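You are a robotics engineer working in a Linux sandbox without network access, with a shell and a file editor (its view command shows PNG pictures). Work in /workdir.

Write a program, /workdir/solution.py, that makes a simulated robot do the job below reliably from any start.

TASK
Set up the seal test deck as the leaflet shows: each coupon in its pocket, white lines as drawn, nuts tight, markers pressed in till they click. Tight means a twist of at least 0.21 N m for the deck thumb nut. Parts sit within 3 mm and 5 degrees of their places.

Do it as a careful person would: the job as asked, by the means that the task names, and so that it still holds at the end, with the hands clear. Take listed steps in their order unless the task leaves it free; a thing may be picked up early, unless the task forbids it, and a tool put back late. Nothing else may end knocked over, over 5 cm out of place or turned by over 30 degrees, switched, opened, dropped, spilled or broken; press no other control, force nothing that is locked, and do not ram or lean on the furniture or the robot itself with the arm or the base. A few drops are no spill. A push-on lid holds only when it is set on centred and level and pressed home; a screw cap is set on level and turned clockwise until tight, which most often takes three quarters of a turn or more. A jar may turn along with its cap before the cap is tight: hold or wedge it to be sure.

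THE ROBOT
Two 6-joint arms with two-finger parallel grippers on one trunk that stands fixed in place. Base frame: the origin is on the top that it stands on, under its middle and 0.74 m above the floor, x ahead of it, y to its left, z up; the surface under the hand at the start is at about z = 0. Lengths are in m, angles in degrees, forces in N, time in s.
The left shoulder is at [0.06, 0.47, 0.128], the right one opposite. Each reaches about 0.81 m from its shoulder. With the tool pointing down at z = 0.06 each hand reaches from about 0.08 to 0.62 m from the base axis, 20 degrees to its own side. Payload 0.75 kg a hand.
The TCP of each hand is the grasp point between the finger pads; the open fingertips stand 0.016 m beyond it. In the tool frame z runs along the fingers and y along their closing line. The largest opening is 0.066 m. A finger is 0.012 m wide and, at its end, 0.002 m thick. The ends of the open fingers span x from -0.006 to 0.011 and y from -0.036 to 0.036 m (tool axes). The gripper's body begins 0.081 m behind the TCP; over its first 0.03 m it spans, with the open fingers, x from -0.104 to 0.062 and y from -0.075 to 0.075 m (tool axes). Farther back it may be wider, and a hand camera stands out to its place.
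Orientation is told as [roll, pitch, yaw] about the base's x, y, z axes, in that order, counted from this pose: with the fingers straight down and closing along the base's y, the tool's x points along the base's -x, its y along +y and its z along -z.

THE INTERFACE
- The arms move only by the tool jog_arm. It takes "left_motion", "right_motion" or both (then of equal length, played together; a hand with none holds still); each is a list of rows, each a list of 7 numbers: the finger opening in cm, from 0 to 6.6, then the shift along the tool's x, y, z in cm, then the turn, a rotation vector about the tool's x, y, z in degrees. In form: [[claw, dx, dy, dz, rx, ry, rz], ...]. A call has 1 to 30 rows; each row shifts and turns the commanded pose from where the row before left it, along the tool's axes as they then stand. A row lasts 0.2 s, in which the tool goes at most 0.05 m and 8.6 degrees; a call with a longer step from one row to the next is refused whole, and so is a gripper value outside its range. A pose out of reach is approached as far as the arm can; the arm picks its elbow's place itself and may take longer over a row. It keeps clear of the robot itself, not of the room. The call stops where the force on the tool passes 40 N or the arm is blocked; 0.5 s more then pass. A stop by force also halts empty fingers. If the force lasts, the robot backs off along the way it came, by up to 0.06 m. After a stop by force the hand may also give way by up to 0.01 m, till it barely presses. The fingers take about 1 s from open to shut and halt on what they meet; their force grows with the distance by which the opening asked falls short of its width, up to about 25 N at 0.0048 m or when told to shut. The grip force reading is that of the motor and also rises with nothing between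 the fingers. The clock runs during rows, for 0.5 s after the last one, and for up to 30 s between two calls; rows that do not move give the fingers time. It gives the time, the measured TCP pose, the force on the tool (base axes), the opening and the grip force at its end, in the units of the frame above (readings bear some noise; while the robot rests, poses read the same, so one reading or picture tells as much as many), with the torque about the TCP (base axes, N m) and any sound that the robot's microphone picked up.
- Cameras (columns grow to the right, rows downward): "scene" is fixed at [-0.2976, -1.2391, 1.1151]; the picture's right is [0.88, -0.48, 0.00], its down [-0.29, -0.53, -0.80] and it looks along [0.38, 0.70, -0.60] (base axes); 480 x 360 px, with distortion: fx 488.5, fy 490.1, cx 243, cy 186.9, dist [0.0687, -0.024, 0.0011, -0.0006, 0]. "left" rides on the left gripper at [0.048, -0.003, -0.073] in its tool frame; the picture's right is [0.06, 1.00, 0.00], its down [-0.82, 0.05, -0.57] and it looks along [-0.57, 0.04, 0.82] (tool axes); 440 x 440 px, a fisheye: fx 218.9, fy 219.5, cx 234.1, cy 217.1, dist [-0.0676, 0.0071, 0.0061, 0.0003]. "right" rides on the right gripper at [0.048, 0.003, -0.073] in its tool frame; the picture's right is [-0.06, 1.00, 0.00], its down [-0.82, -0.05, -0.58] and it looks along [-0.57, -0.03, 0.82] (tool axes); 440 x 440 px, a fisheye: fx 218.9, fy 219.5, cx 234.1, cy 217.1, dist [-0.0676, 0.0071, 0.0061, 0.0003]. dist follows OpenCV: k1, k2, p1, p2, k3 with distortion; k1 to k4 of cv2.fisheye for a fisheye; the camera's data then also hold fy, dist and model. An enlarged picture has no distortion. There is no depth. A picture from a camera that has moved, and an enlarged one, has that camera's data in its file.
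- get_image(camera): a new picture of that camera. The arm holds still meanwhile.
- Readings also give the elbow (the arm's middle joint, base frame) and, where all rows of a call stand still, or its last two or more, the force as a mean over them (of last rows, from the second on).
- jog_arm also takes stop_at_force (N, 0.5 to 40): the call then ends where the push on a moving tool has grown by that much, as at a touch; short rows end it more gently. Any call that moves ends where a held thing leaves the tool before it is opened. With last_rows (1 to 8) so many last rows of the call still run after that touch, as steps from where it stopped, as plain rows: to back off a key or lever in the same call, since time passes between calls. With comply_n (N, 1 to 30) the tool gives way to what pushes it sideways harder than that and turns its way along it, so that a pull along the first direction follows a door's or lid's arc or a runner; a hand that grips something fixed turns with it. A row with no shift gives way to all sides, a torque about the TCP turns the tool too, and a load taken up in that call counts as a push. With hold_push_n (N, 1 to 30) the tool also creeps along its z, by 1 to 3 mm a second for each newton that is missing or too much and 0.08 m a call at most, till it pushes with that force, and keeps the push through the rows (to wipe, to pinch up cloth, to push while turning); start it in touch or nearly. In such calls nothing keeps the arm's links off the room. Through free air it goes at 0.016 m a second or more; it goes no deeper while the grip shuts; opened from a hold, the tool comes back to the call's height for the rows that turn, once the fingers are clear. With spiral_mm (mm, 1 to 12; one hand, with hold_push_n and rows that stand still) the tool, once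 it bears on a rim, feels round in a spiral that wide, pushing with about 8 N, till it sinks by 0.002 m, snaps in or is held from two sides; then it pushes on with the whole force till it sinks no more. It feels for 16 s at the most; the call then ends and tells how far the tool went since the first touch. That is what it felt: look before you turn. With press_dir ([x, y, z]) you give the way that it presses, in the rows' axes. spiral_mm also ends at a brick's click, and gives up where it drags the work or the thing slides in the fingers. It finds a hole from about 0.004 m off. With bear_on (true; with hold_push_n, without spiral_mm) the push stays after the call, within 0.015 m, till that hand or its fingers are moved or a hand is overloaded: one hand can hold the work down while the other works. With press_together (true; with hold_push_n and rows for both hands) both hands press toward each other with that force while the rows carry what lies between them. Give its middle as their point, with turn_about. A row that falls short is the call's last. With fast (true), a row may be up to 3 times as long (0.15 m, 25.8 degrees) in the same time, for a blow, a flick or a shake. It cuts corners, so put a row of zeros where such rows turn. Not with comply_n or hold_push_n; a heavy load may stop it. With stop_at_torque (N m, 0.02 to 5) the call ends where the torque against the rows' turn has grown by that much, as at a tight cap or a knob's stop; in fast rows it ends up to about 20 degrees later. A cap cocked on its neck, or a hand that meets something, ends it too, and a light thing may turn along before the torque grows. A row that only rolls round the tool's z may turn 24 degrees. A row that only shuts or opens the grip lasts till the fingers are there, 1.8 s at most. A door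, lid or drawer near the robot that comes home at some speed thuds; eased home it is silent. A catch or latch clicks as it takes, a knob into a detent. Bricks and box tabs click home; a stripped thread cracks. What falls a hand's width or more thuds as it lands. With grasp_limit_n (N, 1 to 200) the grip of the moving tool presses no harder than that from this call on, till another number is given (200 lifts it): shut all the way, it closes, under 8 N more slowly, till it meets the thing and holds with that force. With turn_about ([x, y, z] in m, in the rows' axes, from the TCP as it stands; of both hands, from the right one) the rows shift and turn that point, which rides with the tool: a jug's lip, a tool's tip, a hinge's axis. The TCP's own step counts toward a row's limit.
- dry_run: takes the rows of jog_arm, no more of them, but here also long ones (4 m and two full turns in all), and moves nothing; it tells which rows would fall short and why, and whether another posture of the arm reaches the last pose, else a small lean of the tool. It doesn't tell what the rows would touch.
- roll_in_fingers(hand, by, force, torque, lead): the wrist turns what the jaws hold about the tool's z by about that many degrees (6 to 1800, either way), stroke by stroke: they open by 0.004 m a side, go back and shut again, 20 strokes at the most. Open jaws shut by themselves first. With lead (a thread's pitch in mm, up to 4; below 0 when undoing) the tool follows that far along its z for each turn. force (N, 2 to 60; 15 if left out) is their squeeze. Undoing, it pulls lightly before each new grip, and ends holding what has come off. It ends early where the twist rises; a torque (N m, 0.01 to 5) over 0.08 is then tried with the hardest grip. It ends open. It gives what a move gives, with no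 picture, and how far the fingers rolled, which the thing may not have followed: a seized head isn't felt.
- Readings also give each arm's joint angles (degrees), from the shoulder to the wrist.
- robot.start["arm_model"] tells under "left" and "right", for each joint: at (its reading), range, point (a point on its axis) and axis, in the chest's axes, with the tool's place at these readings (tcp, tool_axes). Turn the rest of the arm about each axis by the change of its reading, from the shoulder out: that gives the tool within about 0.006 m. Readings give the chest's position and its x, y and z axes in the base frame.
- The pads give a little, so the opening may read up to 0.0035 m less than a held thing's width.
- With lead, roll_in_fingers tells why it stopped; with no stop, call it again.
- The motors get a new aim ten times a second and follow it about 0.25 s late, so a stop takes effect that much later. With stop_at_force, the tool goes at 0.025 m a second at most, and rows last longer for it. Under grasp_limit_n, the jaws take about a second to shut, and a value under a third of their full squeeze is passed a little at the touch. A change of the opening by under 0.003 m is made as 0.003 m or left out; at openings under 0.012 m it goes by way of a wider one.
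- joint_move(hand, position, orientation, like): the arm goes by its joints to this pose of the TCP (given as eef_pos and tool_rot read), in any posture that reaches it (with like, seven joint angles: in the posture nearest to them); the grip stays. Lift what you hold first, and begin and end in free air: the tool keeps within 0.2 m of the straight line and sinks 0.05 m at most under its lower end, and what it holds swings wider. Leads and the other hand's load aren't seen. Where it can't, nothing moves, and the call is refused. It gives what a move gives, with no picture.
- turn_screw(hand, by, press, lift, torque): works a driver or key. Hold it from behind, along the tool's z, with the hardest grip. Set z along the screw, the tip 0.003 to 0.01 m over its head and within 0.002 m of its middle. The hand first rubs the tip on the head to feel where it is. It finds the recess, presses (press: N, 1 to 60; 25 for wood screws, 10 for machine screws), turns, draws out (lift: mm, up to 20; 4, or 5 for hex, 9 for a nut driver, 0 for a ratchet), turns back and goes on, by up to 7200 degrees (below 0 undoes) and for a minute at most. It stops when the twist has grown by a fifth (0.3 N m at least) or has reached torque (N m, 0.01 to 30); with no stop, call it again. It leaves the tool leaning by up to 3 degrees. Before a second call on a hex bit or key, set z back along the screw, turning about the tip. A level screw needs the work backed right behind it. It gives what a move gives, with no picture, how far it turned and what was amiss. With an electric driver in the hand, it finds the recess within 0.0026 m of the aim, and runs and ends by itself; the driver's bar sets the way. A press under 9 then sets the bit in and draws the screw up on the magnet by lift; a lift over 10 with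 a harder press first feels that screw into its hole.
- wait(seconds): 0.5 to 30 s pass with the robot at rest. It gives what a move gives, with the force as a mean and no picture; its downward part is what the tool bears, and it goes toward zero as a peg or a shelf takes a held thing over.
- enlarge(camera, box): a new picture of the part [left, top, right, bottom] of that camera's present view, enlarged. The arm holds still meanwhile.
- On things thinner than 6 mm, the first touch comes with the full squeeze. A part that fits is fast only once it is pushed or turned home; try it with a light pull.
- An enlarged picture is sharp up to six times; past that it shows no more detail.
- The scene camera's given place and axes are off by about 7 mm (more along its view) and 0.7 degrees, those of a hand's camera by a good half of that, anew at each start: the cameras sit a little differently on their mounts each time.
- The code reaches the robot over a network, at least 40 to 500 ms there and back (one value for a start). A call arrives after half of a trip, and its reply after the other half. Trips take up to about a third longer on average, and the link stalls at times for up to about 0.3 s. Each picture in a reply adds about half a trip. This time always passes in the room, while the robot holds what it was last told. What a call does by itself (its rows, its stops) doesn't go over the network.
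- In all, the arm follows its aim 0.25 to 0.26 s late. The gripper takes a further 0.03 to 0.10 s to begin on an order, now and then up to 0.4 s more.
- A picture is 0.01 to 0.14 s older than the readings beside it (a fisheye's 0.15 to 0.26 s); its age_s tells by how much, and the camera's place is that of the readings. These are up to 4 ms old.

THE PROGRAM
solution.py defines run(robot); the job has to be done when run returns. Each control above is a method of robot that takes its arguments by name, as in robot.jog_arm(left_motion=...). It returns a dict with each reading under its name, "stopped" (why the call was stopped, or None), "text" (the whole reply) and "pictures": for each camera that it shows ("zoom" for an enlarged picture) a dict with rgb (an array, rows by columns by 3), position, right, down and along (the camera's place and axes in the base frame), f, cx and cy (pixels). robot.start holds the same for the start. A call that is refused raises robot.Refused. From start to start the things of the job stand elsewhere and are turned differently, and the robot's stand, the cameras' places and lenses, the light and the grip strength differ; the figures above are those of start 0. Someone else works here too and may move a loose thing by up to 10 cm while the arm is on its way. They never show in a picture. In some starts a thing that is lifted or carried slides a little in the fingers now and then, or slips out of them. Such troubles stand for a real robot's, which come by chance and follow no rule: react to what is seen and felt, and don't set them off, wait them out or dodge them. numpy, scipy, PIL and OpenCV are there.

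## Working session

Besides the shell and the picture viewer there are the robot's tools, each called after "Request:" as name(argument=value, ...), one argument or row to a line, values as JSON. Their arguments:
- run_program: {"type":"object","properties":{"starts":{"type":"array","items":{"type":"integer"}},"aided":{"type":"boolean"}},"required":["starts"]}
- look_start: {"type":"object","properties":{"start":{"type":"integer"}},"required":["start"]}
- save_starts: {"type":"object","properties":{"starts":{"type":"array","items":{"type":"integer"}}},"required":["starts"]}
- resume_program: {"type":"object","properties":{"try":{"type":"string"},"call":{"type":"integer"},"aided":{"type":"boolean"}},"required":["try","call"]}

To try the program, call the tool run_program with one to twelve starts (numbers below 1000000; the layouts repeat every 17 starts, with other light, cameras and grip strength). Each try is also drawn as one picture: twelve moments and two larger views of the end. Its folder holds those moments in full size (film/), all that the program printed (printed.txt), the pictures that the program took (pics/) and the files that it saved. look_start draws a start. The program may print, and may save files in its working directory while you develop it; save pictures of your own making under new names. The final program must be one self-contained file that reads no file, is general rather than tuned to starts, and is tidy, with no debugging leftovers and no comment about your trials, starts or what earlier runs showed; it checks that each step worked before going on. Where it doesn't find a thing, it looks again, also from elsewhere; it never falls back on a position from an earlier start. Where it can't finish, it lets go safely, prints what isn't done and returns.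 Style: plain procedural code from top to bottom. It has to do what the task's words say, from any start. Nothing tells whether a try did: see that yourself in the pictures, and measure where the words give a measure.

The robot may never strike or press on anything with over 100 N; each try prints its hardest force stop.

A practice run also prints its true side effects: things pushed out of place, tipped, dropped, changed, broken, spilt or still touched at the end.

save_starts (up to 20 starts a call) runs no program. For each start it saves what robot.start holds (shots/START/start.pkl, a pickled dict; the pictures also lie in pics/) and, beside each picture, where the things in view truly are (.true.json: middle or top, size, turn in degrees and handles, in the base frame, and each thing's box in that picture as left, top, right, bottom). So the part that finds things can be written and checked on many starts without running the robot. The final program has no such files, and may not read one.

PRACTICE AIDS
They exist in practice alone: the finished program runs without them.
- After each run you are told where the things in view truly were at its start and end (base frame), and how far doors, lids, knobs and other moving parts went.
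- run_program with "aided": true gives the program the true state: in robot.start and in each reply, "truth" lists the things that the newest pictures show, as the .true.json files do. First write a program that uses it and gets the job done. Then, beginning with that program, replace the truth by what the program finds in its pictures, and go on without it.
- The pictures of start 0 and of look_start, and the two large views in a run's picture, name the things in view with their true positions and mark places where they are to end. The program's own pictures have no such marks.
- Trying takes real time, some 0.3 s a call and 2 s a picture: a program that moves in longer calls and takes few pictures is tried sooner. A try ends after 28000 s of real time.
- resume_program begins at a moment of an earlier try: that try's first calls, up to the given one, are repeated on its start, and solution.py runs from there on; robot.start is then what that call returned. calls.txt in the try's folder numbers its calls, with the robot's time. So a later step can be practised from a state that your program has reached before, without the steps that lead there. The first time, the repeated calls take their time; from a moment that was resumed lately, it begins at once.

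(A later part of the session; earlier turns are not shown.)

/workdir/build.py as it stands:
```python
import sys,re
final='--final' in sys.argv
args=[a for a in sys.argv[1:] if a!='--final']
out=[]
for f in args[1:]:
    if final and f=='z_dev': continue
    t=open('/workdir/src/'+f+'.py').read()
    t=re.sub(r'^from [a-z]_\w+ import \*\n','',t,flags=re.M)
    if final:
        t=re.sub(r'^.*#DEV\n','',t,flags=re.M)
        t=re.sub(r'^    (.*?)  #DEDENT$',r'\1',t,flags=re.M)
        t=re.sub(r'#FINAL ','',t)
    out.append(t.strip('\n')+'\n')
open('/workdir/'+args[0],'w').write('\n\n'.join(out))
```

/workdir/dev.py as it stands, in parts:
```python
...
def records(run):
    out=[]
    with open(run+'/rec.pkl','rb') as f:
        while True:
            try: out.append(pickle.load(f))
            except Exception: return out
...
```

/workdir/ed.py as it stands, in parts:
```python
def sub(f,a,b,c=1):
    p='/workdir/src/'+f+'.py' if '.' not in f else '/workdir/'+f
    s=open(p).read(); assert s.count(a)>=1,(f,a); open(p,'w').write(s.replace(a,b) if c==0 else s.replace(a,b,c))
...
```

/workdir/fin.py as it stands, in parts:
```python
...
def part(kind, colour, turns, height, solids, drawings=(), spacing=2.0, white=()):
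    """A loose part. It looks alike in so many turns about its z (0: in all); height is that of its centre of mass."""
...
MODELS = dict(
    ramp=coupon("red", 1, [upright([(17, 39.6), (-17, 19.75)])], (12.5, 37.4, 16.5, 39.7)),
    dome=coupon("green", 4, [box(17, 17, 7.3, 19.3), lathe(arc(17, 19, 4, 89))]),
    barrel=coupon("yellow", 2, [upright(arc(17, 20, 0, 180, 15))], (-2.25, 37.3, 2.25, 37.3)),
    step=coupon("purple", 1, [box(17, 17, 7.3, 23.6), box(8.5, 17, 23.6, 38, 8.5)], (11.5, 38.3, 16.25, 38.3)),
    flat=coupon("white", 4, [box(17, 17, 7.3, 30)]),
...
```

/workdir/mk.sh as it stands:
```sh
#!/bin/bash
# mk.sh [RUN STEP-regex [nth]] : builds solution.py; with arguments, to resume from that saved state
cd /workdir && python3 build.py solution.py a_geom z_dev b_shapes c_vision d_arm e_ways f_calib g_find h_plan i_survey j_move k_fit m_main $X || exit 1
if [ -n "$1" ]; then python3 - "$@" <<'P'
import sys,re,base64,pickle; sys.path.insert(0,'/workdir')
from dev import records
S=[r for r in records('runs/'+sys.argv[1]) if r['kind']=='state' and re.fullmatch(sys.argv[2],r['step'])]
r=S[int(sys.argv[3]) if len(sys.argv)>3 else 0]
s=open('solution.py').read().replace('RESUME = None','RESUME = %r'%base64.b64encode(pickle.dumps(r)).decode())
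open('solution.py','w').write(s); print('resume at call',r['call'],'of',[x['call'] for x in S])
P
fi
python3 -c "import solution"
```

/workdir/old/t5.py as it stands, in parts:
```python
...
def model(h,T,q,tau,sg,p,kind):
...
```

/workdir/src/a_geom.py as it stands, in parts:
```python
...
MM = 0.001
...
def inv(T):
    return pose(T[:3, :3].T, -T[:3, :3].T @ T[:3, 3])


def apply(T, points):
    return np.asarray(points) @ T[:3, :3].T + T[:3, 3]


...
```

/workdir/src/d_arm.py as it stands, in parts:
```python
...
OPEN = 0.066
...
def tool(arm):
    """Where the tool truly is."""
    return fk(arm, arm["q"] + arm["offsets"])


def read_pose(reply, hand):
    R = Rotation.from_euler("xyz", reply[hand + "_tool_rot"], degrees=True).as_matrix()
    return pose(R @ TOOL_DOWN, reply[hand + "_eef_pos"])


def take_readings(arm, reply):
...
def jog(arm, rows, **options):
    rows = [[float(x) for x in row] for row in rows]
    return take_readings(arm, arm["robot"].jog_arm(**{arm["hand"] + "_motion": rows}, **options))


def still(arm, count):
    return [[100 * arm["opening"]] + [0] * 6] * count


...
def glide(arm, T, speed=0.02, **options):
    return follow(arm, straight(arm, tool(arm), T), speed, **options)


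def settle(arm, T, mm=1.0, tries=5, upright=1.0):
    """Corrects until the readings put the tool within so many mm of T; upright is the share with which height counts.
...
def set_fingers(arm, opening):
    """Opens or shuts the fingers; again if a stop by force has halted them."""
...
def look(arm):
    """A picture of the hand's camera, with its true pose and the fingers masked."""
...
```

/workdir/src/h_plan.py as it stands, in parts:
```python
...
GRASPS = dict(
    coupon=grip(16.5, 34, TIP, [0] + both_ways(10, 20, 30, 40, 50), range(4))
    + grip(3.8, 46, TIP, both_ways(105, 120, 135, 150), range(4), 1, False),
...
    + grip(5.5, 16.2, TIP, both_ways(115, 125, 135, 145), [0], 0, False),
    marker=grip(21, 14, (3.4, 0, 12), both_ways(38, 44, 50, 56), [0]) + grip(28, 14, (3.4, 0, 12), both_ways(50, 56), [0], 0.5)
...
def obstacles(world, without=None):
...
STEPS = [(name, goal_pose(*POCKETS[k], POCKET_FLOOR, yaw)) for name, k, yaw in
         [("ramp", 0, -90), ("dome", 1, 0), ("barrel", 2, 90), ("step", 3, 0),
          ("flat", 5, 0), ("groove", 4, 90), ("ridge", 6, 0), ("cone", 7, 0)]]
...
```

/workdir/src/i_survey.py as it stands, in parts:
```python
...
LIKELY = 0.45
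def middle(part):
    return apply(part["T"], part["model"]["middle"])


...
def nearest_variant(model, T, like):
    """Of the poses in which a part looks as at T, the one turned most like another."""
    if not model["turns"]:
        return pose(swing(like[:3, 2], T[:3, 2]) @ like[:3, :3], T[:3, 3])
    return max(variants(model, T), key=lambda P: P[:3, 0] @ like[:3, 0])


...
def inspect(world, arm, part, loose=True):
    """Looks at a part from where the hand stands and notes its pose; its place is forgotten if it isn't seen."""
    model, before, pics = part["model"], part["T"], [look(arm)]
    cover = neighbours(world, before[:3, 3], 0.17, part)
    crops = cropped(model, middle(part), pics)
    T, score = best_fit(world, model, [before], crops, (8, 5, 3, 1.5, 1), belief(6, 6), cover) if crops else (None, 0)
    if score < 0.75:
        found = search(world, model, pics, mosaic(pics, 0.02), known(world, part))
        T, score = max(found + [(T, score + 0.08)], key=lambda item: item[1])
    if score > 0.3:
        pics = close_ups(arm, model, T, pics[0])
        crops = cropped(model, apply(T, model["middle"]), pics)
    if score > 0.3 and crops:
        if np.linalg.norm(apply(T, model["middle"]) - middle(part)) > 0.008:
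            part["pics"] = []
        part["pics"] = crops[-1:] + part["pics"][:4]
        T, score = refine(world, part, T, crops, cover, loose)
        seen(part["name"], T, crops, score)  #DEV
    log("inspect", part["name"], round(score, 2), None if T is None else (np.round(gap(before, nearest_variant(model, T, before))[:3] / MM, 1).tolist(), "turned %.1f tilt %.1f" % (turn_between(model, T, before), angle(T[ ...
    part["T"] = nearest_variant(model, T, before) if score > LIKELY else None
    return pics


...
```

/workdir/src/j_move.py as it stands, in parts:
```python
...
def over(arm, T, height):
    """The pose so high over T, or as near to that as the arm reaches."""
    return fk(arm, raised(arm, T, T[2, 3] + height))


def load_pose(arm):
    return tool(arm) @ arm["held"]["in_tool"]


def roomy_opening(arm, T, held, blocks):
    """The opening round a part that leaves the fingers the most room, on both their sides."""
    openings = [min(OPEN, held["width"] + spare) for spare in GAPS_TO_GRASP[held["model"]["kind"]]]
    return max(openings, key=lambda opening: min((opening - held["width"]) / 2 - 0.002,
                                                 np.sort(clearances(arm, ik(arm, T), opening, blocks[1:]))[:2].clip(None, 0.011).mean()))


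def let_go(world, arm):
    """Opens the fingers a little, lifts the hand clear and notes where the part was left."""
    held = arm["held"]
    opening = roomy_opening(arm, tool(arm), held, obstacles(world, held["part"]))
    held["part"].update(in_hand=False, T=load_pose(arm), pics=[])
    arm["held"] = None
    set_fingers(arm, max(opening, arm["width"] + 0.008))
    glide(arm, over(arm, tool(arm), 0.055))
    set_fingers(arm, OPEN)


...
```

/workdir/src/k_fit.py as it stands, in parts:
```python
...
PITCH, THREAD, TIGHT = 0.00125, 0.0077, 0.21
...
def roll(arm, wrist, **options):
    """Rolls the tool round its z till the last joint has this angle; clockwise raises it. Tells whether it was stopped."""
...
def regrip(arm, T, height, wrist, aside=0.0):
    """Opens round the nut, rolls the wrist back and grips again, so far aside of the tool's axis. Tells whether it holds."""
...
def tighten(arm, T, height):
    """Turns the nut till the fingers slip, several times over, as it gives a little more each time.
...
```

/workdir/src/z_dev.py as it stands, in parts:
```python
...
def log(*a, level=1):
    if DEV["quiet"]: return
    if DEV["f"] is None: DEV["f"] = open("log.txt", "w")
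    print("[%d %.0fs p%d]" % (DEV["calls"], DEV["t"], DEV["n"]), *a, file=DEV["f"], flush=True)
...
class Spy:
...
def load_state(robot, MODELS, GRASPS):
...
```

```bash
cd /workdir && export OMP_NUM_THREADS=1 OPENBLAS_NUM_THREADS=1 && cat > t10.py <<'E'
from dev import *
from d_arm import *
import glob
rows={}
for run in sorted(sum([glob.glob('runs/%s*'%a) for a in sys.argv[1:]],[])):
    R=records(run); C={r['call']:r for r in R if r['kind']=='call'}
    S=[r for r in R if r['kind']=='state' and r['step'].endswith(' in') and not r['step'].startswith('nut')]
    for s in S:
        c=s['call']; h=[h for h,a in s['arms'].items() if a['held'] is not None][0]
        P0=read_pose(C[c]['reply'],h); out=[]
        k=c+1
        while C[k]['args'].get(h+'_motion',[[0]])[0][0]<6.59 and k<c+8:
            out.append((inv(P0)@read_pose(C[k]['reply'],h))[1,3]/MM); k+=1
        room=(C[c+1]['reply'][h+'_gripper_width']-C[c]['reply'][h+'_gripper_width'])/2/MM
        name=s['step'].split()[0]
        rows.setdefault(name if name in('marker','bar') else 'coupon',[]).append((run[-2:],name,h[0],round(room,1),np.round(out,1).tolist()))
for k,v in rows.items():
    print(k)
    for x in sorted(v,key=lambda x:-max(map(abs,x[4]+[0]))+x[3])[:12]: print('  ',x)
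    print('  rms jump',np.sqrt(np.mean([x[4][0]**2 for x in v])).round(1),'rms end',np.sqrt(np.mean([x[4][-1]**2 for x in v])).round(1),len(v))
E
python3 t10.py 025; grep -n "GAPS_TO_GRASP" -r src | head
```

```text
coupon
   ('52', 'cone', 'l', 6.0, [-5.9, -29.6])
   ('51', 'dome', 'r', 6.0, [0.0, -7.8])
   ('52', 'dome', 'r', 5.9, [-2.5, -6.8])
   ('50', 'ridge', 'r', 6.0, [-2.4, -6.2])
   ('50', 'step', 'r', 6.0, [-2.1, -5.1])
   ('52', 'flat', 'l', 5.9, [1.3, 5.0])
   ('52', 'ridge', 'r', 6.0, [-0.8, -5.1])
   ('53', 'barrel', 'l', 6.0, [2.2, 5.1])
   ('50', 'ramp', 'l', 6.0, [2.0, 4.6])
   ('53', 'ramp', 'l', 6.0, [2.6, 4.4])
   ('54', 'ramp', 'l', 6.0, [-1.3, -4.2])
   ('54', 'cone', 'l', 6.0, [0.1, 3.7])
  rms jump 1.6 rms end 5.0 56
bar
   ('54', 'bar', 'r', 8.9, [0.1, 2.9])
   ('53', 'bar', 'r', 8.9, [-1.4, -0.1])
   ('52', 'bar', 'r', 8.0, [])
   ('48', 'bar', 'r', 9.0, [0.0, -0.9])
   ('49', 'bar', 'r', 9.0, [0.2, 0.7])
   ('51', 'bar', 'r', 9.0, [-0.1, 0.5])
   ('50', 'bar', 'r', 12.9, [1.0, -1.8])
src/h_plan.py:23:GAPS_TO_GRASP = dict(coupon=(0.011, 0.008), bar=(0.026, 0.018, 0.011, 0.008), marker=(0.026, 0.022, 0.018, 0.014, 0.011, 0.008), nut=(0.015, 0.011, 0.008))
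src/j_move.py:15:    openings = [min(OPEN, held["width"] + spare) for spare in GAPS_TO_GRASP[held["model"]["kind"]]]Traceback (most recent call last):
  File "/workdir/t10.py", line 20, in <module>
    print('  rms jump',np.sqrt(np.mean([x[4][0]**2 for x in v])).round(1),'rms end',np.sqrt(np.mean([x[4][-1]**2 for x in v])).round(1),len(v))
                                        ~~~~^^^
IndexError: list index out of range
```

```bash
cd /workdir && cat src/e_ways.py src/h_plan.py; W=200 ./lg 025_start52 300 330
```

```text
from d_arm import *
# ---------------------------------------------------------------- free ways

def lattice(x, y, z, spacing=14):
    """Points on the faces of a box given by its three spans."""
    grid = np.array(np.meshgrid(*[np.linspace(a, b, 2 + int((b - a) / spacing)) for a, b in (x, y, z)])).reshape(3, -1).T
    return grid[((grid == grid.min(0)) | (grid == grid.max(0))).any(1)] * MM


HAND_BODY = np.vstack([lattice((-21, 21), (-75, 75), (-100, -68), 20), lattice((30, 62), (-16, 16), (-100, -72)),
                       lattice((-104, -30), (-35, 35), (-145, -95), 20), lattice((-35, 35), (-40, 40), (-190, -110), 30)])
FINGER_POINTS = np.array([p for z in (16, 13, 9, 5, 0, -6, -12, -19, -27, -35, -46, -57) for p in finger_section(z, 0, 1)]) * MM


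def block(T, corners):
    """An obstacle: the box round the corners of a thing at pose T, as the way into its frame and its half sizes."""
    low, high = corners.min(0), corners.max(0)
    return np.c_[inv(T @ pose(p=(low + high) / 2))[:3], (high - low) / 2]


def distances(points, radii, blocks):
    """For each obstacle, its distance from the nearest of some balls."""
    blocks = np.array(blocks, np.float32)
    d = np.abs(blocks[:, :, :3] @ points.T.astype(np.float32) + blocks[:, :, 3:4]) - blocks[:, :, 4:]
    return (np.sqrt((d.clip(0) ** 2).sum(1)) + d.max(1).clip(None, 0) - radii).min(1)


def clearances(arm, q, opening, blocks, load=np.zeros((0, 3))):
    """For each obstacle, the room that the arm has at joint angles q, with a load given in the tool frame."""
    elbow, wrist, T = skeleton(arm, q)
    finger = FINGER_POINTS + EY * opening / 2
    points = np.vstack([apply(T, np.vstack([finger, finger * [1, -1, 1], load, HAND_BODY])), np.linspace(wrist, elbow, 8)])
    radii = np.repeat([0, 0.008, 0.045], [2 * len(finger) + len(load), len(HAND_BODY), 8])
    return distances(points, radii, blocks)


def raised(arm, T, height):
    """Joint angles that put the tool at least so high over T, drawn in where the arm's reach ends."""
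    T = shifted(T, EZ * max(0, height - T[2, 3]))
    reach = T[:3, 3] - T[:3, 2] * HAND_LENGTH - arm["shoulder"]
    T = shifted(T, -unit(reach * [1, 1, 0]) * 1.3 * max(0, np.linalg.norm(reach) - 0.598))
    return np.clip(ik(arm, T), JOINT_LOW + arm["offsets"], JOINT_HIGH + arm["offsets"])


def holding(arm):
    return abs(arm["width"] + 0.001 - arm["held"]["width"]) < 0.0045


def travel(arm, T, blocks):
    """Takes the tool up, across and down to T, as low as leaves room. Tells whether it arrived."""
    load = np.zeros((0, 3)) if arm["held"] is None else apply(arm["held"]["in_tool"], arm["held"]["model"]["edges"][::12, :3])
    for _ in range(3):
        here = tool(arm)
        ends = np.minimum(*[clearances(arm, ik(arm, P), arm["width"], blocks, load) for P in (here, T)])
        for height in np.arange(min(here[2, 3], T[2, 3]), 0.3, 0.02):
            a, b = raised(arm, here, height), raised(arm, T, height)
            across = np.linspace(a, b, 3 + int(np.abs(b - a).max() / 4))
            wanted = np.minimum(0.025, ends - 0.002) if np.abs(b - a).max() < 8 else 0.025
            if all((clearances(arm, q, arm["width"], blocks, load) > wanted).all() for q in across):
                break
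        way = straight(arm, here, fk(arm, a)) + [b] + straight(arm, fk(arm, b), T)
        if follow(arm, way, 0.04 if arm["held"] is None else 0.03):
            return True
        if arm["held"] is not None and not holding(arm):
            break
        follow(arm, [raised(arm, shifted(tool(arm), 0.012 * unit(tool(arm)[:3, 3])), tool(arm)[2, 3] + 0.04)], 0.02)
    return False


def parking(arm):
    return pose(tool_axes(0), [0.3, 0.47 * arm["side"], 0.24])


def arm_blocks(arm):
    """Obstacles for an arm as it stands: its hand's body, its links and its fingers."""
    elbow, wrist, T = skeleton(arm, arm["q"] + arm["offsets"])
    links = [block(pose(swing(EZ, b - a), a), box(45, 45, -45, 350) * MM) for a, b in ((arm["shoulder"], elbow), (elbow, wrist))]
    return [block(T, HAND_BODY)] + links + [block(T, box(30, 45, -68, 16) * MM)]


def side_pose(arm, other, target, blocks):
    """The pose from which the other hand best sees a target across this hand's line of sight, or None."""
    own, found = unit(target - (tool(arm) @ arm["mount"])[:3, 3]), []
    blocks = np.array(blocks + arm_blocks(arm))
    for yaw in range(0, 360, 15):
        for lean, distance in ((0, 0.17), (15, 0.17), (0, 0.22), (15, 0.22), (15, 0.27)):
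            R = tool_axes(yaw, lean)
            sight = R @ rot(EY, -40) @ EZ
            T = pose(R, target - sight * distance - R @ other["mount"][:3, 3])
            if joint_room(other, T) > 6 and clearances(other, ik(other, T), OPEN, blocks).min() > 0.02:
                clear = distances(target - np.outer(np.arange(0.015, distance, 0.005), sight), 0, blocks[:-1]).min()
                found.append((abs(sight @ own) + distance - 100 * min(clear, 0.008), T))
    return min(found, key=lambda item: item[0])[1] if found else None
from g_find import *
# ---------------------------------------------------------------- choosing grasps and where to set things down

def grip(height, width, pad, slants, quarters=(0, 2), cost=0.0, final=True):
    """Grasps with the pad point (mm, tool frame) on a part's axis, the fingers slanted against that axis."""
    return [dict(in_part=pose(rot(EZ, 90 * quarter) @ tool_axes(0, slant), EZ * height * MM) @ pose(p=np.multiply(pad, -MM)),
                 centre=EZ * height * MM, width=width * MM, cost=cost, final=final) for quarter in quarters for slant in slants]


def both_ways(*slants):
    return [sign * slant for slant in slants for sign in (1, -1)]


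TIP = (3.4, 0, 11)
GRASPS = dict(
    coupon=grip(16.5, 34, TIP, [0] + both_ways(10, 20, 30, 40, 50), range(4))
    + grip(3.8, 46, TIP, both_ways(105, 120, 135, 150), range(4), 1, False),
    nut=grip(21.5, 28.2, (0, 0, 6.5), [0], [0]) + grip(21.5, 28.2, (2.5, 0, 9), [0] + both_ways(12, 24, 36, 48, 60, 75, 90), [0], 0, False)
    + grip(5.5, 16.2, TIP, both_ways(115, 125, 135, 145), [0], 0, False),
    marker=grip(21, 14, (3.4, 0, 12), both_ways(38, 44, 50, 56), [0]) + grip(28, 14, (3.4, 0, 12), both_ways(50, 56), [0], 0.5)
    + grip(18, 14, (3.4, 0, 12), both_ways(75, 105), [0], 0, False) + grip(30, 14, (3.4, 0, 12), both_ways(75, 105), [0], 0, False),
    bar=grip(40, 14, (2, 0, 4), [0] + both_ways(10, 20, 30)) + grip(44, 50, (3, 0, 8), [0] + both_ways(15, 30, 45), (1, 3), 2))
GAPS_TO_GRASP = dict(coupon=(0.011, 0.008), bar=(0.026, 0.018, 0.011, 0.008), marker=(0.026, 0.022, 0.018, 0.014, 0.011, 0.008), nut=(0.015, 0.011, 0.008))
RELAY_COST = 2.5

ROOM = [block(np.eye(4), corners * MM) for corners in [box(900, 900, -100, 0), box(20, 420, 110, 210, 20)]]
ROOM += [block(pose(rot(EZ, turn), place), corners * MM) for turn in (0, 45) for place, corners in
         [((0, 0, 0), box(118, 49, 0, 600)), ((0, 0, 0), box(49, 118, 0, 600))]]
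ROOM += [block(pose(rot(EZ, turn), (0.055, y, 0)), corners * MM) for turn in (0, 45) for y in (0.47, -0.47)
         for corners in (box(112, 48, 0, 30), box(48, 112, 0, 30), box(65, 65, 0, 130))]
UNSEEN = [block(np.eye(4), corners * MM) for corners in (box(900, 900, 0, 75), box(170, 200, 0, 120, 360, -570))]
UNSEEN += [block(pose(rot(EY, 20), [0.52, 0, 0]), box(100, 340, 0, 285, 100) * MM)]


def obstacles(world, without=None):
    """Blocks for the table, the trunk's beam, the rest of the robot's body and all things known, in that order."""
    if world["furniture"] is None:
        return ROOM + UNSEEN
    things = [(model, T) for model, T in fixed_things(world) if model is not FURNITURE["leaflet"]]
    things += [(part["model"], part["T"]) for part in world["parts"] if part is not without and part["T"] is not None]
    return ROOM + [block(T, corners) for model, T in things for corners in model["solids"]] + [
        block(world["furniture"]["leaflet"] @ pose(rot(EY, 20), -EX * 0.0965), box(70, 210, 0, 282, 70) * MM),
        block(world["furniture"]["tote"], box(110, 70, 0, 120) * MM)]


def variants(model, T):
    """The poses in which a part looks as it does at T; a round part is rolled till its y is level."""
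    if not model["turns"] and abs(T[2, 2]) < 0.9:
        T = T @ pose(rot(EZ, heading(T[2, :2])))
    return [T @ pose(rot(EZ, turn)) for turn in range(0, 360, 360 // (model["turns"] or 24))]


def access(arm, T, width, blocks):
    """What it costs to have the tool at T, and over it: little with joints and fingers well clear, inf if it can't be."""
    lean, cant = angle(T[:3, 2], -EZ), abs(90 - angle(T[:3, 1], EZ))
    if lean > 58 or cant > 27:
        return np.inf
    room = min(joint_room(arm, T), joint_room(arm, shifted(T, EZ * 0.03)))
    if room < 2:
        return np.inf
    space = clearances(arm, ik(arm, T), width + 0.008, blocks)
    if space.min() < -0.001:
        return np.inf
    tight = 1 - np.sort(space)[:3].clip(None, 0.013) / 0.013
    near_trunk = space[1] < 0.022
    return 3 * (tight ** 3).sum() + 3 * max(0, 1 - room / 22) ** 2 + (lean / 45) ** 2 + (cant / 15) ** 2 + 6 * near_trunk


def access_table(arms, model, T, blocks):
    """For each hand and grasp the least cost of holding a part at pose T, and the variant of T that has it."""
    poses = variants(model, T)
    costs = np.array([[[access(arms[hand], P @ grasp["in_part"], grasp["width"], blocks) + grasp["cost"] / 2
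                        for P in poses] for grasp in GRASPS[model["kind"]]] for hand in HANDS])
    return costs.min(2).ravel(), [poses[k] for k in costs.argmin(2).ravel()]


def relay_poses(model, now, blocks):
    """Poses on the bare table, with room round them, that leave a part as upright as it now is or more so."""
    spots, found = [], []
    for y in (0.17, 0.06, -0.06, -0.17):
        places = [np.array([x, y + dy, 0.01]) for x in (0.17, 0.2, 0.23, 0.26) for dy in (0, -0.025, 0.025, -0.05, 0.05)]
        spots.append(max(places, key=lambda p: min(0.08, distances(p[None], 0, blocks[1:]).min()) - 0.1 * abs(p[0] - 0.22) - 0.1 * abs(p[1] - y)))
    rests = [down for down in model["rests"] if model["kind"] == "marker" and abs(down[2]) < 0.5
             or model["kind"] != "marker" and (down[2] < -0.99 or down[2] < 0.45 and now[2, 2] < 0.7)]
    for spot in spots:
        for down in rests:
            if model["kind"] == "nut" and down[2] > -0.99:
                down = unit(down * [1, 1, 0])
            for yaw in range(0, 360 if down[2] > -0.99 else 360 // (model["turns"] or 24), 30):
                R = rot(EZ, yaw) @ swing(down, -EZ)
                T = pose(R, np.r_[(spot - R @ model["middle"])[:2], -(model["hull"] @ R[2]).min()])
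                if distances(apply(T, model["edges"][::10, :3]), 0, blocks[1:]).min() > 0.012:
                    found.append(T)
    return found


def plan(world, arms, part, goal):
    """The next move of a part toward its goal pose: hand, grasp, pose to take it in, pose to bring it to; or None."""
    model, blocks = part["model"], np.array(obstacles(world, part))
    grasps = GRASPS[model["kind"]] * 2
    sunk = EZ * np.clip(max(ground(world, p) - p[2] for p in apply(part["T"], model["hull"][::1 + len(model["hull"]) // 40])), 0, 0.005)
    pick, pick_poses = access_table(arms, model, shifted(part["T"], sunk), blocks)
    pick += part["doubts"]
    finish = access_table(arms, model, goal, blocks)[0] + [0 if grasp["final"] else np.inf for grasp in grasps]
    if model["kind"] == "marker":
        finish += np.repeat([60 * max(0, np.linalg.norm(goal[:3, 3] - arms[hand]["shoulder"]) - 0.58) for hand in HANDS], len(grasps) // 2)
    onward, relays = np.full((1, len(grasps)), np.inf), []
    if (pick + finish).min() > pick.min() + finish.min() + RELAY_COST and pick.min() < np.inf:
        relays = relay_poses(model, part["T"], blocks)
        table = np.array([access_table(arms, model, T, blocks)[0] for T in relays]).reshape(-1, len(grasps))
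        for _ in range(2 * bool(relays)):
            onward = table + (table + np.minimum(finish, onward.min(0))).min(1, keepdims=True) + RELAY_COST
    total = pick + np.minimum(finish, onward.min(0))
    k = np.argmin(total)
    if total[k] == np.inf:
        return None
    final = finish[k] <= onward[:, k].min()
    return dict(arm=arms[HANDS[2 * k // len(grasps)]], index=k, grasp=grasps[k], T=shifted(pick_poses[k], -sunk), final=final,
                target=goal if final else relays[np.argmin(onward[:, k])], cost=total[k], pick=pick[k])


def goal_pose(x, y, z, yaw=0):
    return pose(rot(EZ, yaw), np.array([x, y, z]) * MM)


# The leaflet's steps in their order: each part, and its pose on the deck.
STEPS = [(name, goal_pose(*POCKETS[k], POCKET_FLOOR, yaw)) for name, k, yaw in
         [("ramp", 0, -90), ("dome", 1, 0), ("barrel", 2, 90), ("step", 3, 0),
          ("flat", 5, 0), ("groove", 4, 90), ("ridge", 6, 0), ("cone", 7, 0)]]
STEPS += [("bar", goal_pose(0, 0, DECK_TOP, 90))] + [("nut", goal_pose(x, y, DECK_TOP + 10)) for x, y in STUDS]
STEPS += [("marker", goal_pose(x, y, DECK_TOP - 7)) for x, y in MARKER_HOLES]
[303 489s p84] inspect cone 1.03 ([1.9, -0.6, 1.1], 'turned 1.2 tilt 0.7')
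[305 492s p84] at grasp [0.6 0.4 0.4] [ 0.1 -0.5 1.3] 0.045
[306 494s p84] shut 0.0329
[307 496s p84] line up cone 1.2
[310 502s p86] hold 0.72 [-1.3 0.1 -1.1] [ 0.2 -0.3 -0.2] w 0.0329 [(0.68), (0.59), (0.68), (0.22), (0.68), (0.26), (0.68)]
[310 502s p86] deck 0.7 [-0.5 0.4 0.3] [-0.1 0.4 -0. ]
[315 508s p86] at over [-0.5 0.2 12.3] [ 0.2 0.1 -0.1] [-1.3 1.4 -1.8] 0.0329
[316 510s p86] at down [ 1.4 -3.3 10. ] [-1. -0.3 -0.1] [ 0.6 -1.3 0.5] 0.0329
[317 512s p86] at pushed [-0.1 -1.2 4.1] [-1.1 -0.2 -0.1] [ 0.9 -1. 1.7] 0.0329
[318 529s p86] > jog_arm ['the left tool went since the first touch: [0.0005, -0.0002, -0.0006]']
[318 529s p86] at spiral [-0.2 -2. -0.3] [-2.8 0.6 -2.7] [-10.6 3.2 11.7] 0.0329
[319 531s p86] at eased [-0.2 -1.9 -0.1] [-2.4 0.9 -2.6] [-11.7 3.5 7.4] 0.0329
[324 535s p88] inspect cone 0.95 ([0.7, 0.8, 4.8], 'turned 3.7 tilt 2.0')
[324 535s p88] deck 0.73 [-0.3 0.2 0.4] [-0.1 0.4 -0.1]
[324 535s p88] seated? cone [ 0.7 -1. 4.6] along -4.7 across 0.8 turn 1.6
[324 535s p88] === bar right final 2.9 lean 29 grasp 46
```

```bash
cd /workdir && export OMP_NUM_THREADS=1 OPENBLAS_NUM_THREADS=1 && sed -i "s/    for x in sorted(v/    v=[x for x in v if x[4]]\n    for x in sorted(v/" t10.py && python3 t10.py 025 | sed -n '/marker/,$p'; python3 - <<'E'
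from ed import *
sub('src/j_move.py','''    """Opens the fingers a little, lifts the hand clear and notes where the part was left."""
    held = arm["held"]
    opening = roomy_opening(arm, tool(arm), held, obstacles(world, held["part"]))
''','''    """Opens the fingers a little, notes where the part was left and lifts the hand clear.
    The soft arm springs aside as it lets go, so it is first centred round the part again."""
    held, T = arm["held"], tool(arm)
    opening = roomy_opening(arm, T, held, obstacles(world, held["part"]))
''')
sub('src/j_move.py','''    glide(arm, over(arm, tool(arm), 0.055))
    set_fingers(arm, OPEN)''','''    settle(arm, T, 1.5, 3, 0.5)
    glide(arm, over(arm, T, 0.055))
    set_fingers(arm, OPEN)''')
sub('src/i_survey.py','''    part["T"] = nearest_variant(model, T, before) if score > LIKELY else None
''','''    unmoved = score > 0.33 and np.linalg.norm(apply(T, model["middle"]) - middle(part)) < 0.004
    part["T"] = nearest_variant(model, T, before) if unmoved or score > LIKELY else None
''')
E
cat ed.py; cat src/g_find.py
```

```text
marker
   ('52', 'marker', 'l', 9.5, [-4.9, -10.4])
   ('49', 'marker', 'r', 9.5, [0.1, 5.7])
   ('52', 'marker', 'l', 11.4, [1.2, 6.6])
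   ('53', 'marker', 'l', 9.5, [0.0, -3.3])
   ('54', 'marker', 'r', 9.4, [0.1, -2.9])
   ('52', 'marker', 'l', 9.5, [1.4, 2.8])
   ('49', 'marker', 'l', 11.5, [0.1, -4.3])
   ('51', 'marker', 'r', 11.5, [0.6, 3.8])
   ('53', 'marker', 'r', 9.5, [-0.1, 1.3])
   ('54', 'marker', 'l', 11.3, [-2.4, -2.9])
   ('51', 'marker', 'l', 13.5, [0.0, -4.8])
   ('48', 'marker', 'r', 11.6, [0.4, 2.8])
  rms jump 1.5 rms end 4.4 15
def sub(f,a,b,c=1):
    p='/workdir/src/'+f+'.py' if '.' not in f else '/workdir/'+f
    s=open(p).read(); assert s.count(a)>=1,(f,a); open(p,'w').write(s.replace(a,b) if c==0 else s.replace(a,b,c))
def swap(f,name,text):
    """replaces a whole top-level function"""
    import re
    p='/workdir/src/'+f+'.py'; s=open(p).read()
    m=re.search(r'^def %s\(.*?(?=^\S|\Z)'%name,s,flags=re.M|re.S); assert m,(f,name)
    end=m.end(); tail=s[end:]
    open(p,'w').write(s[:m.start()]+(text.strip('\n')+'\n'+('\n\n' if tail else '') if text.strip() else '')+tail)
from f_calib import *
# ---------------------------------------------------------------- finding things

# Hue, its tolerance and the least saturation of each colour, in log ratios against the deck's grey.
COLOURS = dict(red=(-9, 16, 0.5), pink=(21, 14, 0.33), purple=(65, 18, 0.3), blue=(123, 20, 0.3), green=(-146, 18, 0.4),
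               yellow=(-81, 9, 0.5), orange=(-44, 15, 0.55), brass=(-72, 19, 0.47))
WORK_AREA = ((np.abs(GRID_POINTS - [0.37, 0]) < [0.34, 0.66]).all(2) & (np.linalg.norm(GRID_POINTS, axis=2) > 0.07)
             & (np.linalg.norm(np.abs(GRID_POINTS) - [0.05, 0.47], axis=2) > 0.125))


def likeness(tint, colour, usual):
    """How well each pixel has the colour, from 0 to 1; usual is the brightness of its surroundings."""
    a, b, bright = tint[..., 0], tint[..., 1], tint[..., 2] - usual
    strength = np.hypot(a, b)
    if colour == "black":
        return (-bright / 0.3 - 0.9).clip(0, 1) * (2 - strength / 0.13).clip(0, 1)
    if colour == "white":
        return (1.7 - np.hypot(a - 0.025, b + 0.06) / 0.045).clip(0, 1) * (2 + bright / 0.4).clip(0, 1)
    hue, tolerance, least = COLOURS[colour]
    like = (2 - 1.5 * np.abs(wrap(np.degrees(np.arctan2(b, a)) - hue)) / tolerance).clip(0, 1) * (0.5 + (strength - least) / 0.15).clip(0, 1)
    glare = (bright / 0.1 - 1.6).clip(0, 1) * (1 - b / 0.06).clip(0, 1)
    return np.maximum(like, glare) if colour == "brass" else like


def mosaic(pics, z):
    """The median tints of pictures on the table's grid at height z, and where any of them shows it."""
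    layers = [from_above(pic, pic["tint"], z) for pic in pics]
    count = np.sum([shown for _, shown in layers], 0)
    stack = np.sort([np.where(shown[..., None], tint, 9) for tint, shown in layers], 0)
    middle = np.take_along_axis(stack, ((count - 1) // 2).clip(0)[None, :, :, None], 0)[0]
    return middle * (count > 0)[..., None].astype(np.float32), count > 0


def footprint(model, T, grow=0.0):
    """The cells of the table's grid under a thing."""
    mask = np.zeros(GRID_POINTS.shape[:2], np.uint8)
    cells = (apply(T, np.vstack(model["solids"]))[:, :2] - GRID_CORNER) / GRID
    cv2.fillConvexPoly(mask, cv2.convexHull(np.round(cells[:, ::-1]).astype(np.int32)), 1)
    return cv2.distanceTransform(1 - mask, cv2.DIST_L2, 3) <= grow / GRID


def find_rectangle(model, value, where, pics):
    """The pose of a piece of furniture, about square with the robot, whose value on the grid is high inside its outline."""
    steps = np.stack(np.meshgrid(*[np.arange(-80, 81) * GRID] * 2, indexing="ij"), -1)
    starts = []
    for yaw in range(-6, 7, 2):
        outside = (np.abs(steps @ rot(EZ, yaw)[:2, :2]) - model["solids"][0][:, :2].max(0)).max(2)
        score = cv2.filter2D(value.astype(np.float32), -1, -np.sign(outside) * (np.abs(outside) < 0.015)) * where
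        k = np.unravel_index(np.argmax(score), score.shape)
        starts.append((score[k], pose(rot(EZ, yaw), np.r_[GRID_POINTS[k], 0])))
    T = max(starts, key=lambda item: item[0])[1]
    near = sorted(pics, key=lambda pic: np.linalg.norm(pic["T"][:2, 3] - T[:2, 3]))[:8]
    return fit(model, T, near, (6, 3, 1.5), belief((10, 10, 1), (0.3, 0.3, 2)))[0]


def find_furniture(pics, deck):
    """Poses of the leaflet and the boards, which stand out from the wood, and of the bluish tote."""
    x, y = (GRID_POINTS - deck[:2, 3]).transpose(2, 0, 1)
    tint, shown = mosaic(pics, 0.09)
    bluish = ((tint[..., 1] - tint[..., 0]) / 0.12 - 0.6).clip(0, 1)
    found = dict(tote=find_rectangle(FURNITURE["tote"], (bluish - 0.5) * shown, y < -0.4, pics))
    tint, shown = mosaic(pics, 0.004)
    plain = (np.hypot(tint[..., 0] - 0.18, tint[..., 1] + 0.28) / 0.1 - 0.8).clip(0, 1) * ~footprint(DECK, deck, 0.003)
    plain *= ~footprint(FURNITURE["tote"], found["tote"], 0.01)
    for name, where in dict(leaflet=x > 0.15, left_board=y > 0.25, right_board=y < -0.25, hose_board=y > 0.45).items():
        found[name] = find_rectangle(FURNITURE[name], (plain - 0.5) * shown, where, pics)
        plain *= ~footprint(FURNITURE[name], found[name], 0.003)
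    return found


def ground(world, place):
    """The height of what a thing at this place lies on."""
    height = 0.0
    for model, T in fixed_things(world):
        low, high = model["solids"][0].min(0), model["solids"][0].max(0)
        p = apply(inv(T), np.r_[place[:2], 0])
        if high[2] < 0.03 and (p[:2] > low[:2]).all() and (p[:2] < high[:2]).all():
            height = high[2] + T[2, 3]
    return height


def fixed_things(world):
    return [(DECK, world["deck"])] + [(FURNITURE[name], T) for name, T in world["furniture"].items()]


def tall_things(world):
    return [(FURNITURE[name], world["furniture"][name]) for name in ("leaflet", "tote")]


def cropped(model, place, pics):
    """Pictures cut down to a part at this place, with the likeness of its colour."""
    crops = []
    for pic in pics:
        uv = project(pic, place + box(1, 1, -1, 1) * (np.ptp(model["hull"], axis=0).max() / 2 + 0.02))
        (u0, v0), (u1, v1) = (np.clip(p, 0, pic["free"].shape[::-1]).astype(int) for p in (uv.min(0), uv.max(0)))
        crop = dict(pic, c=pic["c"] - [u0, v0], **{key: pic[key][v0:v1, u0:u1] for key in ("rgb", "gx", "gy", "tint", "free")})
        if crop["free"].sum() > 100:
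            usual = np.percentile(crop["tint"][..., 2][crop["free"] > 0], 60)
            crop["like"] = likeness(crop["tint"], model["colour"], usual).astype(np.float32)
            crop["trust"] = 0.15 if model["kind"] == "bar" else 0.75 if model["kind"] == "coupon" and model["colour"] in COLOURS else 0.4
            crops.append(crop)
    return crops


def showing(model, place, pics, cover, count):
    """So many pictures that show a part at this place best, cropped."""
    probes, found = place + lattice((-1, 1), (-1, 1), (0, 0), 1) / MM * min(np.ptp(model["hull"], axis=0).max() / 2, 0.04), []
    for pic in pics:
        eye = pic["T"][:3, 3]
        clear = sample(pic["free"], project(pic, probes)) > 0
        for other, T in cover:
            clear &= ~hidden(apply(inv(T), probes), apply(inv(T), eye), other["planes"], 0.001)
        if clear.mean() > 0.3 and angle(eye - place, EZ) < 70:
            found.append((clear.mean() ** 2 * np.sqrt(unit(eye - place)[2]) * pic["f"][0] / np.linalg.norm(eye - place), pic))
    return cropped(model, place, [pic for _, pic in sorted(found, key=lambda item: -item[0])[:count]])


def paint(model, T, pic, cover=()):
    """How well the colours in a cropped picture bear out a part at pose T, about 1 at the best."""
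    free = pic["free"] > 0
    for other, place in cover:
        free &= silhouette(pic, other["solids"], place, 1) == 0
    whole = silhouette(pic, model["solids"], T)
    inside = (silhouette(pic, model["solids"][:1], T) if model["kind"] == "marker" else whole) > 0
    around = cv2.dilate(whole, np.ones((3, 3)), iterations=int(0.005 * pic["f"][0] / np.linalg.norm(pic["T"][:3, 3] - T[:3, 3]))) > whole
    if min((inside & free).sum(), (around & free).sum()) < 10:
        return 0.0
    score = pic["like"][inside & free].mean() - 0.7 * pic["like"][around & free].mean()
    if len(model["white"]):
        uv = project(pic, apply(T, model["white"]))
        shown = sample(free.astype(np.uint8), uv) > 0
        if model["kind"] == "coupon":
            shown &= ~hidden(model["white"], apply(inv(T), pic["T"][:3, 3]), model["planes"], 0.0005)
        lighter = sample(pic["tint"], uv)[:, 2] - np.median(pic["tint"][..., 2][inside & free])
        score += 0.5 * ((lighter / 0.4).clip(0, 1) - 0.8) @ shown / len(shown)
    return score


def recognise(world, model, place, pics):
    """The pose of a part that lies about at this place, in any of its ways of lying, and how sure that is."""
    crops = showing(model, place, pics, tall_things(world), 3)
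    if not crops:
        return None, 0.0
    floor = ground(world, place)
    for _ in range(3):
        place = np.mean([centre_of_colour(pic, np.r_[place[:2], floor + 0.015], 0.6 * np.ptp(model["hull"][:, 0]) + 0.008) for pic in crops], 0)
    centre = model["solids"][0].mean(0) if model["kind"] == "marker" else model["middle"]
    starts = []
    for down in model["rests"]:
        guesses = []
        for yaw in range(0, 360 if abs(down[2]) < 0.99 else 360 // (model["turns"] or 24), 15):
            R = rot(EZ, yaw) @ swing(down, -EZ)
            T = pose(R, np.r_[(place - R @ centre)[:2], floor - (model["hull"] @ R[2]).min()])
            guesses.append((sum(paint(model, T, pic) for pic in crops[:2]), T))
        T = max(guesses, key=lambda item: item[0])[1]
        turns = (0, 180) if not model["turns"] and len(guesses) > 1 else range(0, 15 * len(guesses), 90) if down[2] < -0.99 else [0]
        starts += [pose(rot(EZ, turn), place) @ shifted(T, -place) for turn in turns]
    return best_fit(world, model, starts, crops, (5, 3, 1.5, 1), belief((8, 8, 3), 8))


def centre_of_colour(pic, place, radius):
    """The middle of the colour within radius of a place, at that place's height."""
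    rows, columns = np.nonzero(pic["like"] * pic["free"] > 0.5)
    points = on_plane(pic, np.c_[columns, rows], place[2])
    points = points[np.linalg.norm(points - place, axis=1) < radius]
    return points.mean(0) if len(points) else place


def turn_between(model, A, B):
    """Degrees between two poses of a part, its likeness in turns taken into account."""
    if not model["turns"]:
        return angle(A[:3, 2], B[:3, 2])
    return min(np.degrees(np.linalg.norm(logm(A[:3, :3] @ rot(EZ, turn) @ B[:3, :3].T))) for turn in range(0, 360, 360 // model["turns"]))


def best_fit(world, model, starts, crops, widths, prior, cover=()):
    """The best of the fits from some starting poses, with its score from edges, colours and how likely it lies so."""
    found = []
    for start in starts:
        T, edges, _ = fit(model, start, crops, widths, prior, cover)
        corners = apply(T, model["hull"])
        low = corners[np.argmin(corners[:, 2])]
        amiss = max(0, -low[2] - 0.005, low[2] - max(ground(world, p) for p in (low, T[:3, 3])) - 0.008)
        unusual = model["kind"] != "marker" and T[2, 2] < 0.85
        colour = np.mean([paint(model, T, pic, cover) for pic in crops])
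        score = 1.2 * edges + 0.15 * colour if model["kind"] == "bar" else 0.83 * edges + 0.5 * colour
        found.append((T, score - 20 * amiss - 0.08 * unusual))
    return max(found, key=lambda item: item[1])


def blobs(value, radius, count):
    """The places on the table's grid where a spot of about this radius stands out most."""
    response = cv2.GaussianBlur(value, (0, 0), 0.6 * radius / GRID) - cv2.GaussianBlur(value, (0, 0), 1.5 * radius / GRID)
    places = []
    for _ in range(count):
        _, best, _, (column, row) = cv2.minMaxLoc(response)
        if best > 0.06:
            places.append(np.r_[GRID_POINTS[row, column], 0.02])
        cv2.circle(response, (column, row), int(1.8 * radius / GRID), 0, -1)
    return places


def search(world, model, pics, view, others):
    """Poses and scores of what may be this part, best first; view is the pictures' mosaic, others the parts known."""
    tint, shown = view
    usual = cv2.medianBlur((tint[..., 2] * 50 + 160).clip(0, 255).astype(np.uint8), 41) / 50 - 3.2
    like = (likeness(tint, model["colour"], usual) * shown * WORK_AREA).astype(np.float32)
    for other, T in others + tall_things(world):
        like[footprint(other, T, 0.004)] = 0
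    if model["kind"] == "bar":
        starts = [shifted(T, EZ * z) @ pose(rot(EX, roll), EX * x) for T in strips(like, shown, 0.3, 0.03, 2)
                  for z, roll in ((0, 0), (0.016, 0), (0.008, 20), (0.008, -20)) for x in (-0.06, -0.03, 0, 0.03, 0.06)]
        found = [best_fit(world, model, [T], crops, (8, 5, 3, 1.5, 1), belief((15, 15, 8), 10))
                 for T in starts for crops in [showing(model, T[:3, 3], pics, (), 4)] if crops]
    else:
        radius, count = dict(coupon=(0.023, 2), nut=(0.014, 7), marker=(0.014, 9))[model["kind"]]
        found = [recognise(world, model, place, pics) for place in blobs(like, radius, count)]
    taken = [apply(T, other["middle"]) for other, T in others]
    found = [(T, score) for T, score in found if T is not None and all(np.linalg.norm(apply(T, model["middle"]) - p) > 0.014 for p in taken)]
    return sorted(found, key=lambda item: -item[1])
```

```bash
cd /workdir && export OMP_NUM_THREADS=1 OPENBLAS_NUM_THREADS=1 && cat > src/x_try.py <<'E'
def nut_yaw(arm, T):
    r = arm["robot"].wait(seconds=0.5)
    return [t["yaw"] for t in r.get("truth", []) if "nut" in t["name"] and np.linalg.norm(np.array(t["centre"][:2]) - T[:2, 3]) < 0.02], [(t["yaw"], t["centre"]) for t in r.get("truth", []) if "deck plate" in t["name"]]


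def run(robot):
    robot = Spy(robot)
    world, arms = load_state(robot, MODELS, GRASPS)
    for a in arms.values():
        take_readings(a, robot.start)
    arm = [a for a in arms.values() if a["held"] is not None][0]
    T = nearest_variant(MODELS["nut"], world["deck"] @ STEPS[9 + (arm["hand"] == "right")][1], load_pose(arm))
    T[:2, 3] = load_pose(arm)[:2, 3]
    look(arm)
    height = THREAD
    for _ in range(12):
        first = arm["q"][5]
        stiff = roll(arm, 140, stop_at_torque=0.1)
        height = max(0, height - PITCH * (arm["q"][5] - first) / 360)
        if stiff:
            break
        regrip(arm, T, height, -140)
    log("X stiff", nut_yaw(arm, T))
    log("X tighten", tighten(arm, T, height), nut_yaw(arm, T))
    for limit in (0.2, 0.21, 0.22, 0.23, 0.24, 0.26):
        regrip(arm, T, height, -20, 0.002)
        r = jog(arm, [[0, 0, 0, 0, 0, 0, 2]] * 18, stop_at_torque=limit)
        if r["stopped"]: arm["slack"] = np.zeros(6)
        log("X limit", limit, r["stopped"], r["right_moment"], nut_yaw(arm, T))
    for step, n in ((8, 5), (8, 5), (24, 2), (24, 2), (24, 2), (24, 4), (24, 4)):
        if not regrip(arm, T, height, -40, 0.002): break
        r = jog(arm, [[0, 0, 0, 0, 0, 0, step]] * n + still(arm, 2))
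        if r["stopped"]: arm["slack"] = np.zeros(6)
        log("X quick", step, n, r["stopped"], r["right_moment"], arm["force"], arm["width"], nut_yaw(arm, T))
    for step, limit in ((8, 0.24), (8, 0.27), (8, 0.3), (24, 0.24), (24, 0.27), (24, 0.3), (24, 0.35)):
        if not regrip(arm, T, height, -40, 0.002): break
        r = jog(arm, [[0, 0, 0, 0, 0, 0, step]] * (72 // step) + still(arm, 2), stop_at_torque=limit)
        if r["stopped"]: arm["slack"] = np.zeros(6)
        log("X quick limit", step, limit, r["stopped"], r["right_moment"], arm["force"], arm["width"], nut_yaw(arm, T))
    for k in range(2):
        regrip(arm, T, height, -20, 0.002)
        r = jog(arm, [[0, 0, 0, 0, 0, 0, 1.5]] * 30, hold_push_n=8)
        arm["slack"] = np.zeros(6)
        log("X pushed", r["stopped"], r["right_moment"], arm["force"], arm["width"], nut_yaw(arm, T))
E
X=x_try ./mk.sh 025_start53 "nut in" 1
```

```text
resume at call 590 of [358, 590]
```

Request:
resume_program(
  try="025_start53",
  call=590,
  aided=true,
)

```text
start 53: the program ran to its end; ended at 1517 s after 317 calls; force stops 0; side effects: deck nut0 is still touched; picture: runs/026_start53/film.png
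truly, at the start (base frame, m): deck plate middle [0.375, -0.013, 0.021], turned -94.0 degrees; ramp coupon middle [0.489, 0.375, 0.028], turned 64.0 degrees; dome coupon middle [0.38, -0.334, 0.026], turned -90.0 degrees; barrel coupon middle [0.36, 0.289, 0.027], turned -90.0 degrees; step coupon middle [0.449, -0.336, 0.027], turned 19.0 degrees; groove coupon middle [0.205, -0.236, 0.018], turned -170.0 degrees; flat coupon middle [0.343, 0.4, 0.023], turned 164.0 degrees; ridge coupon middle [0.299, -0.273, 0.027], turned -43.0 degrees; cone coupon middle [0.528, 0.268, 0.023], turned -101.0 degrees; clamp bar middle [0.37, -0.409, 0.043], turned 0.0 degrees; deck thumb nut middle [0.207, 0.157, 0.014], turned -123.0 degrees; tracking marker middle [0.266, 0.259, 0.016], turned 43.0 degrees; deck thumb nut middle [0.139, 0.184, 0.014], turned -23.0 degrees; tracking marker middle [0.414, 0.445, 0.008], turned 112.0 degrees; coupon board middle [0.37, 0.299, 0.011], turned -90.0 degrees; deck leaflet middle [0.622, -0.028, 0.133], turned -88.0 degrees
truly, at the end (base frame, m): deck plate middle [0.374, -0.014, 0.021], turned -95.0 degrees; ramp coupon middle [0.415, 0.07, 0.032], turned -95.0 degrees; dome coupon middle [0.41, 0.012, 0.03], turned 175.0 degrees; barrel coupon middle [0.405, -0.045, 0.031], turned -95.0 degrees; step coupon middle [0.401, -0.104, 0.031], turned -5.0 degrees; groove coupon middle [0.347, 0.076, 0.03], turned 85.0 degrees; flat coupon middle [0.343, 0.019, 0.027], turned 175.0 degrees; ridge coupon middle [0.338, -0.04, 0.031], turned -5.0 degrees; cone coupon middle [0.333, -0.098, 0.031], turned 175.0 degrees; clamp bar middle [0.374, -0.014, 0.047], turned -95.0 degrees; deck thumb nut middle [0.362, -0.155, 0.043], turned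 114.0 degrees; tracking marker middle [0.266, 0.259, 0.016], turned 43.0 degrees; deck thumb nut middle [0.387, 0.128, 0.043], turned -132.0 degrees; tracking marker middle [0.414, 0.445, 0.008], turned 112.0 degrees; clamp board middle [0.37, -0.324, 0.008], turned -90.0 degrees; yellow hose plug middle [0.282, 0.492, 0.015], turned -178.0 degrees
```

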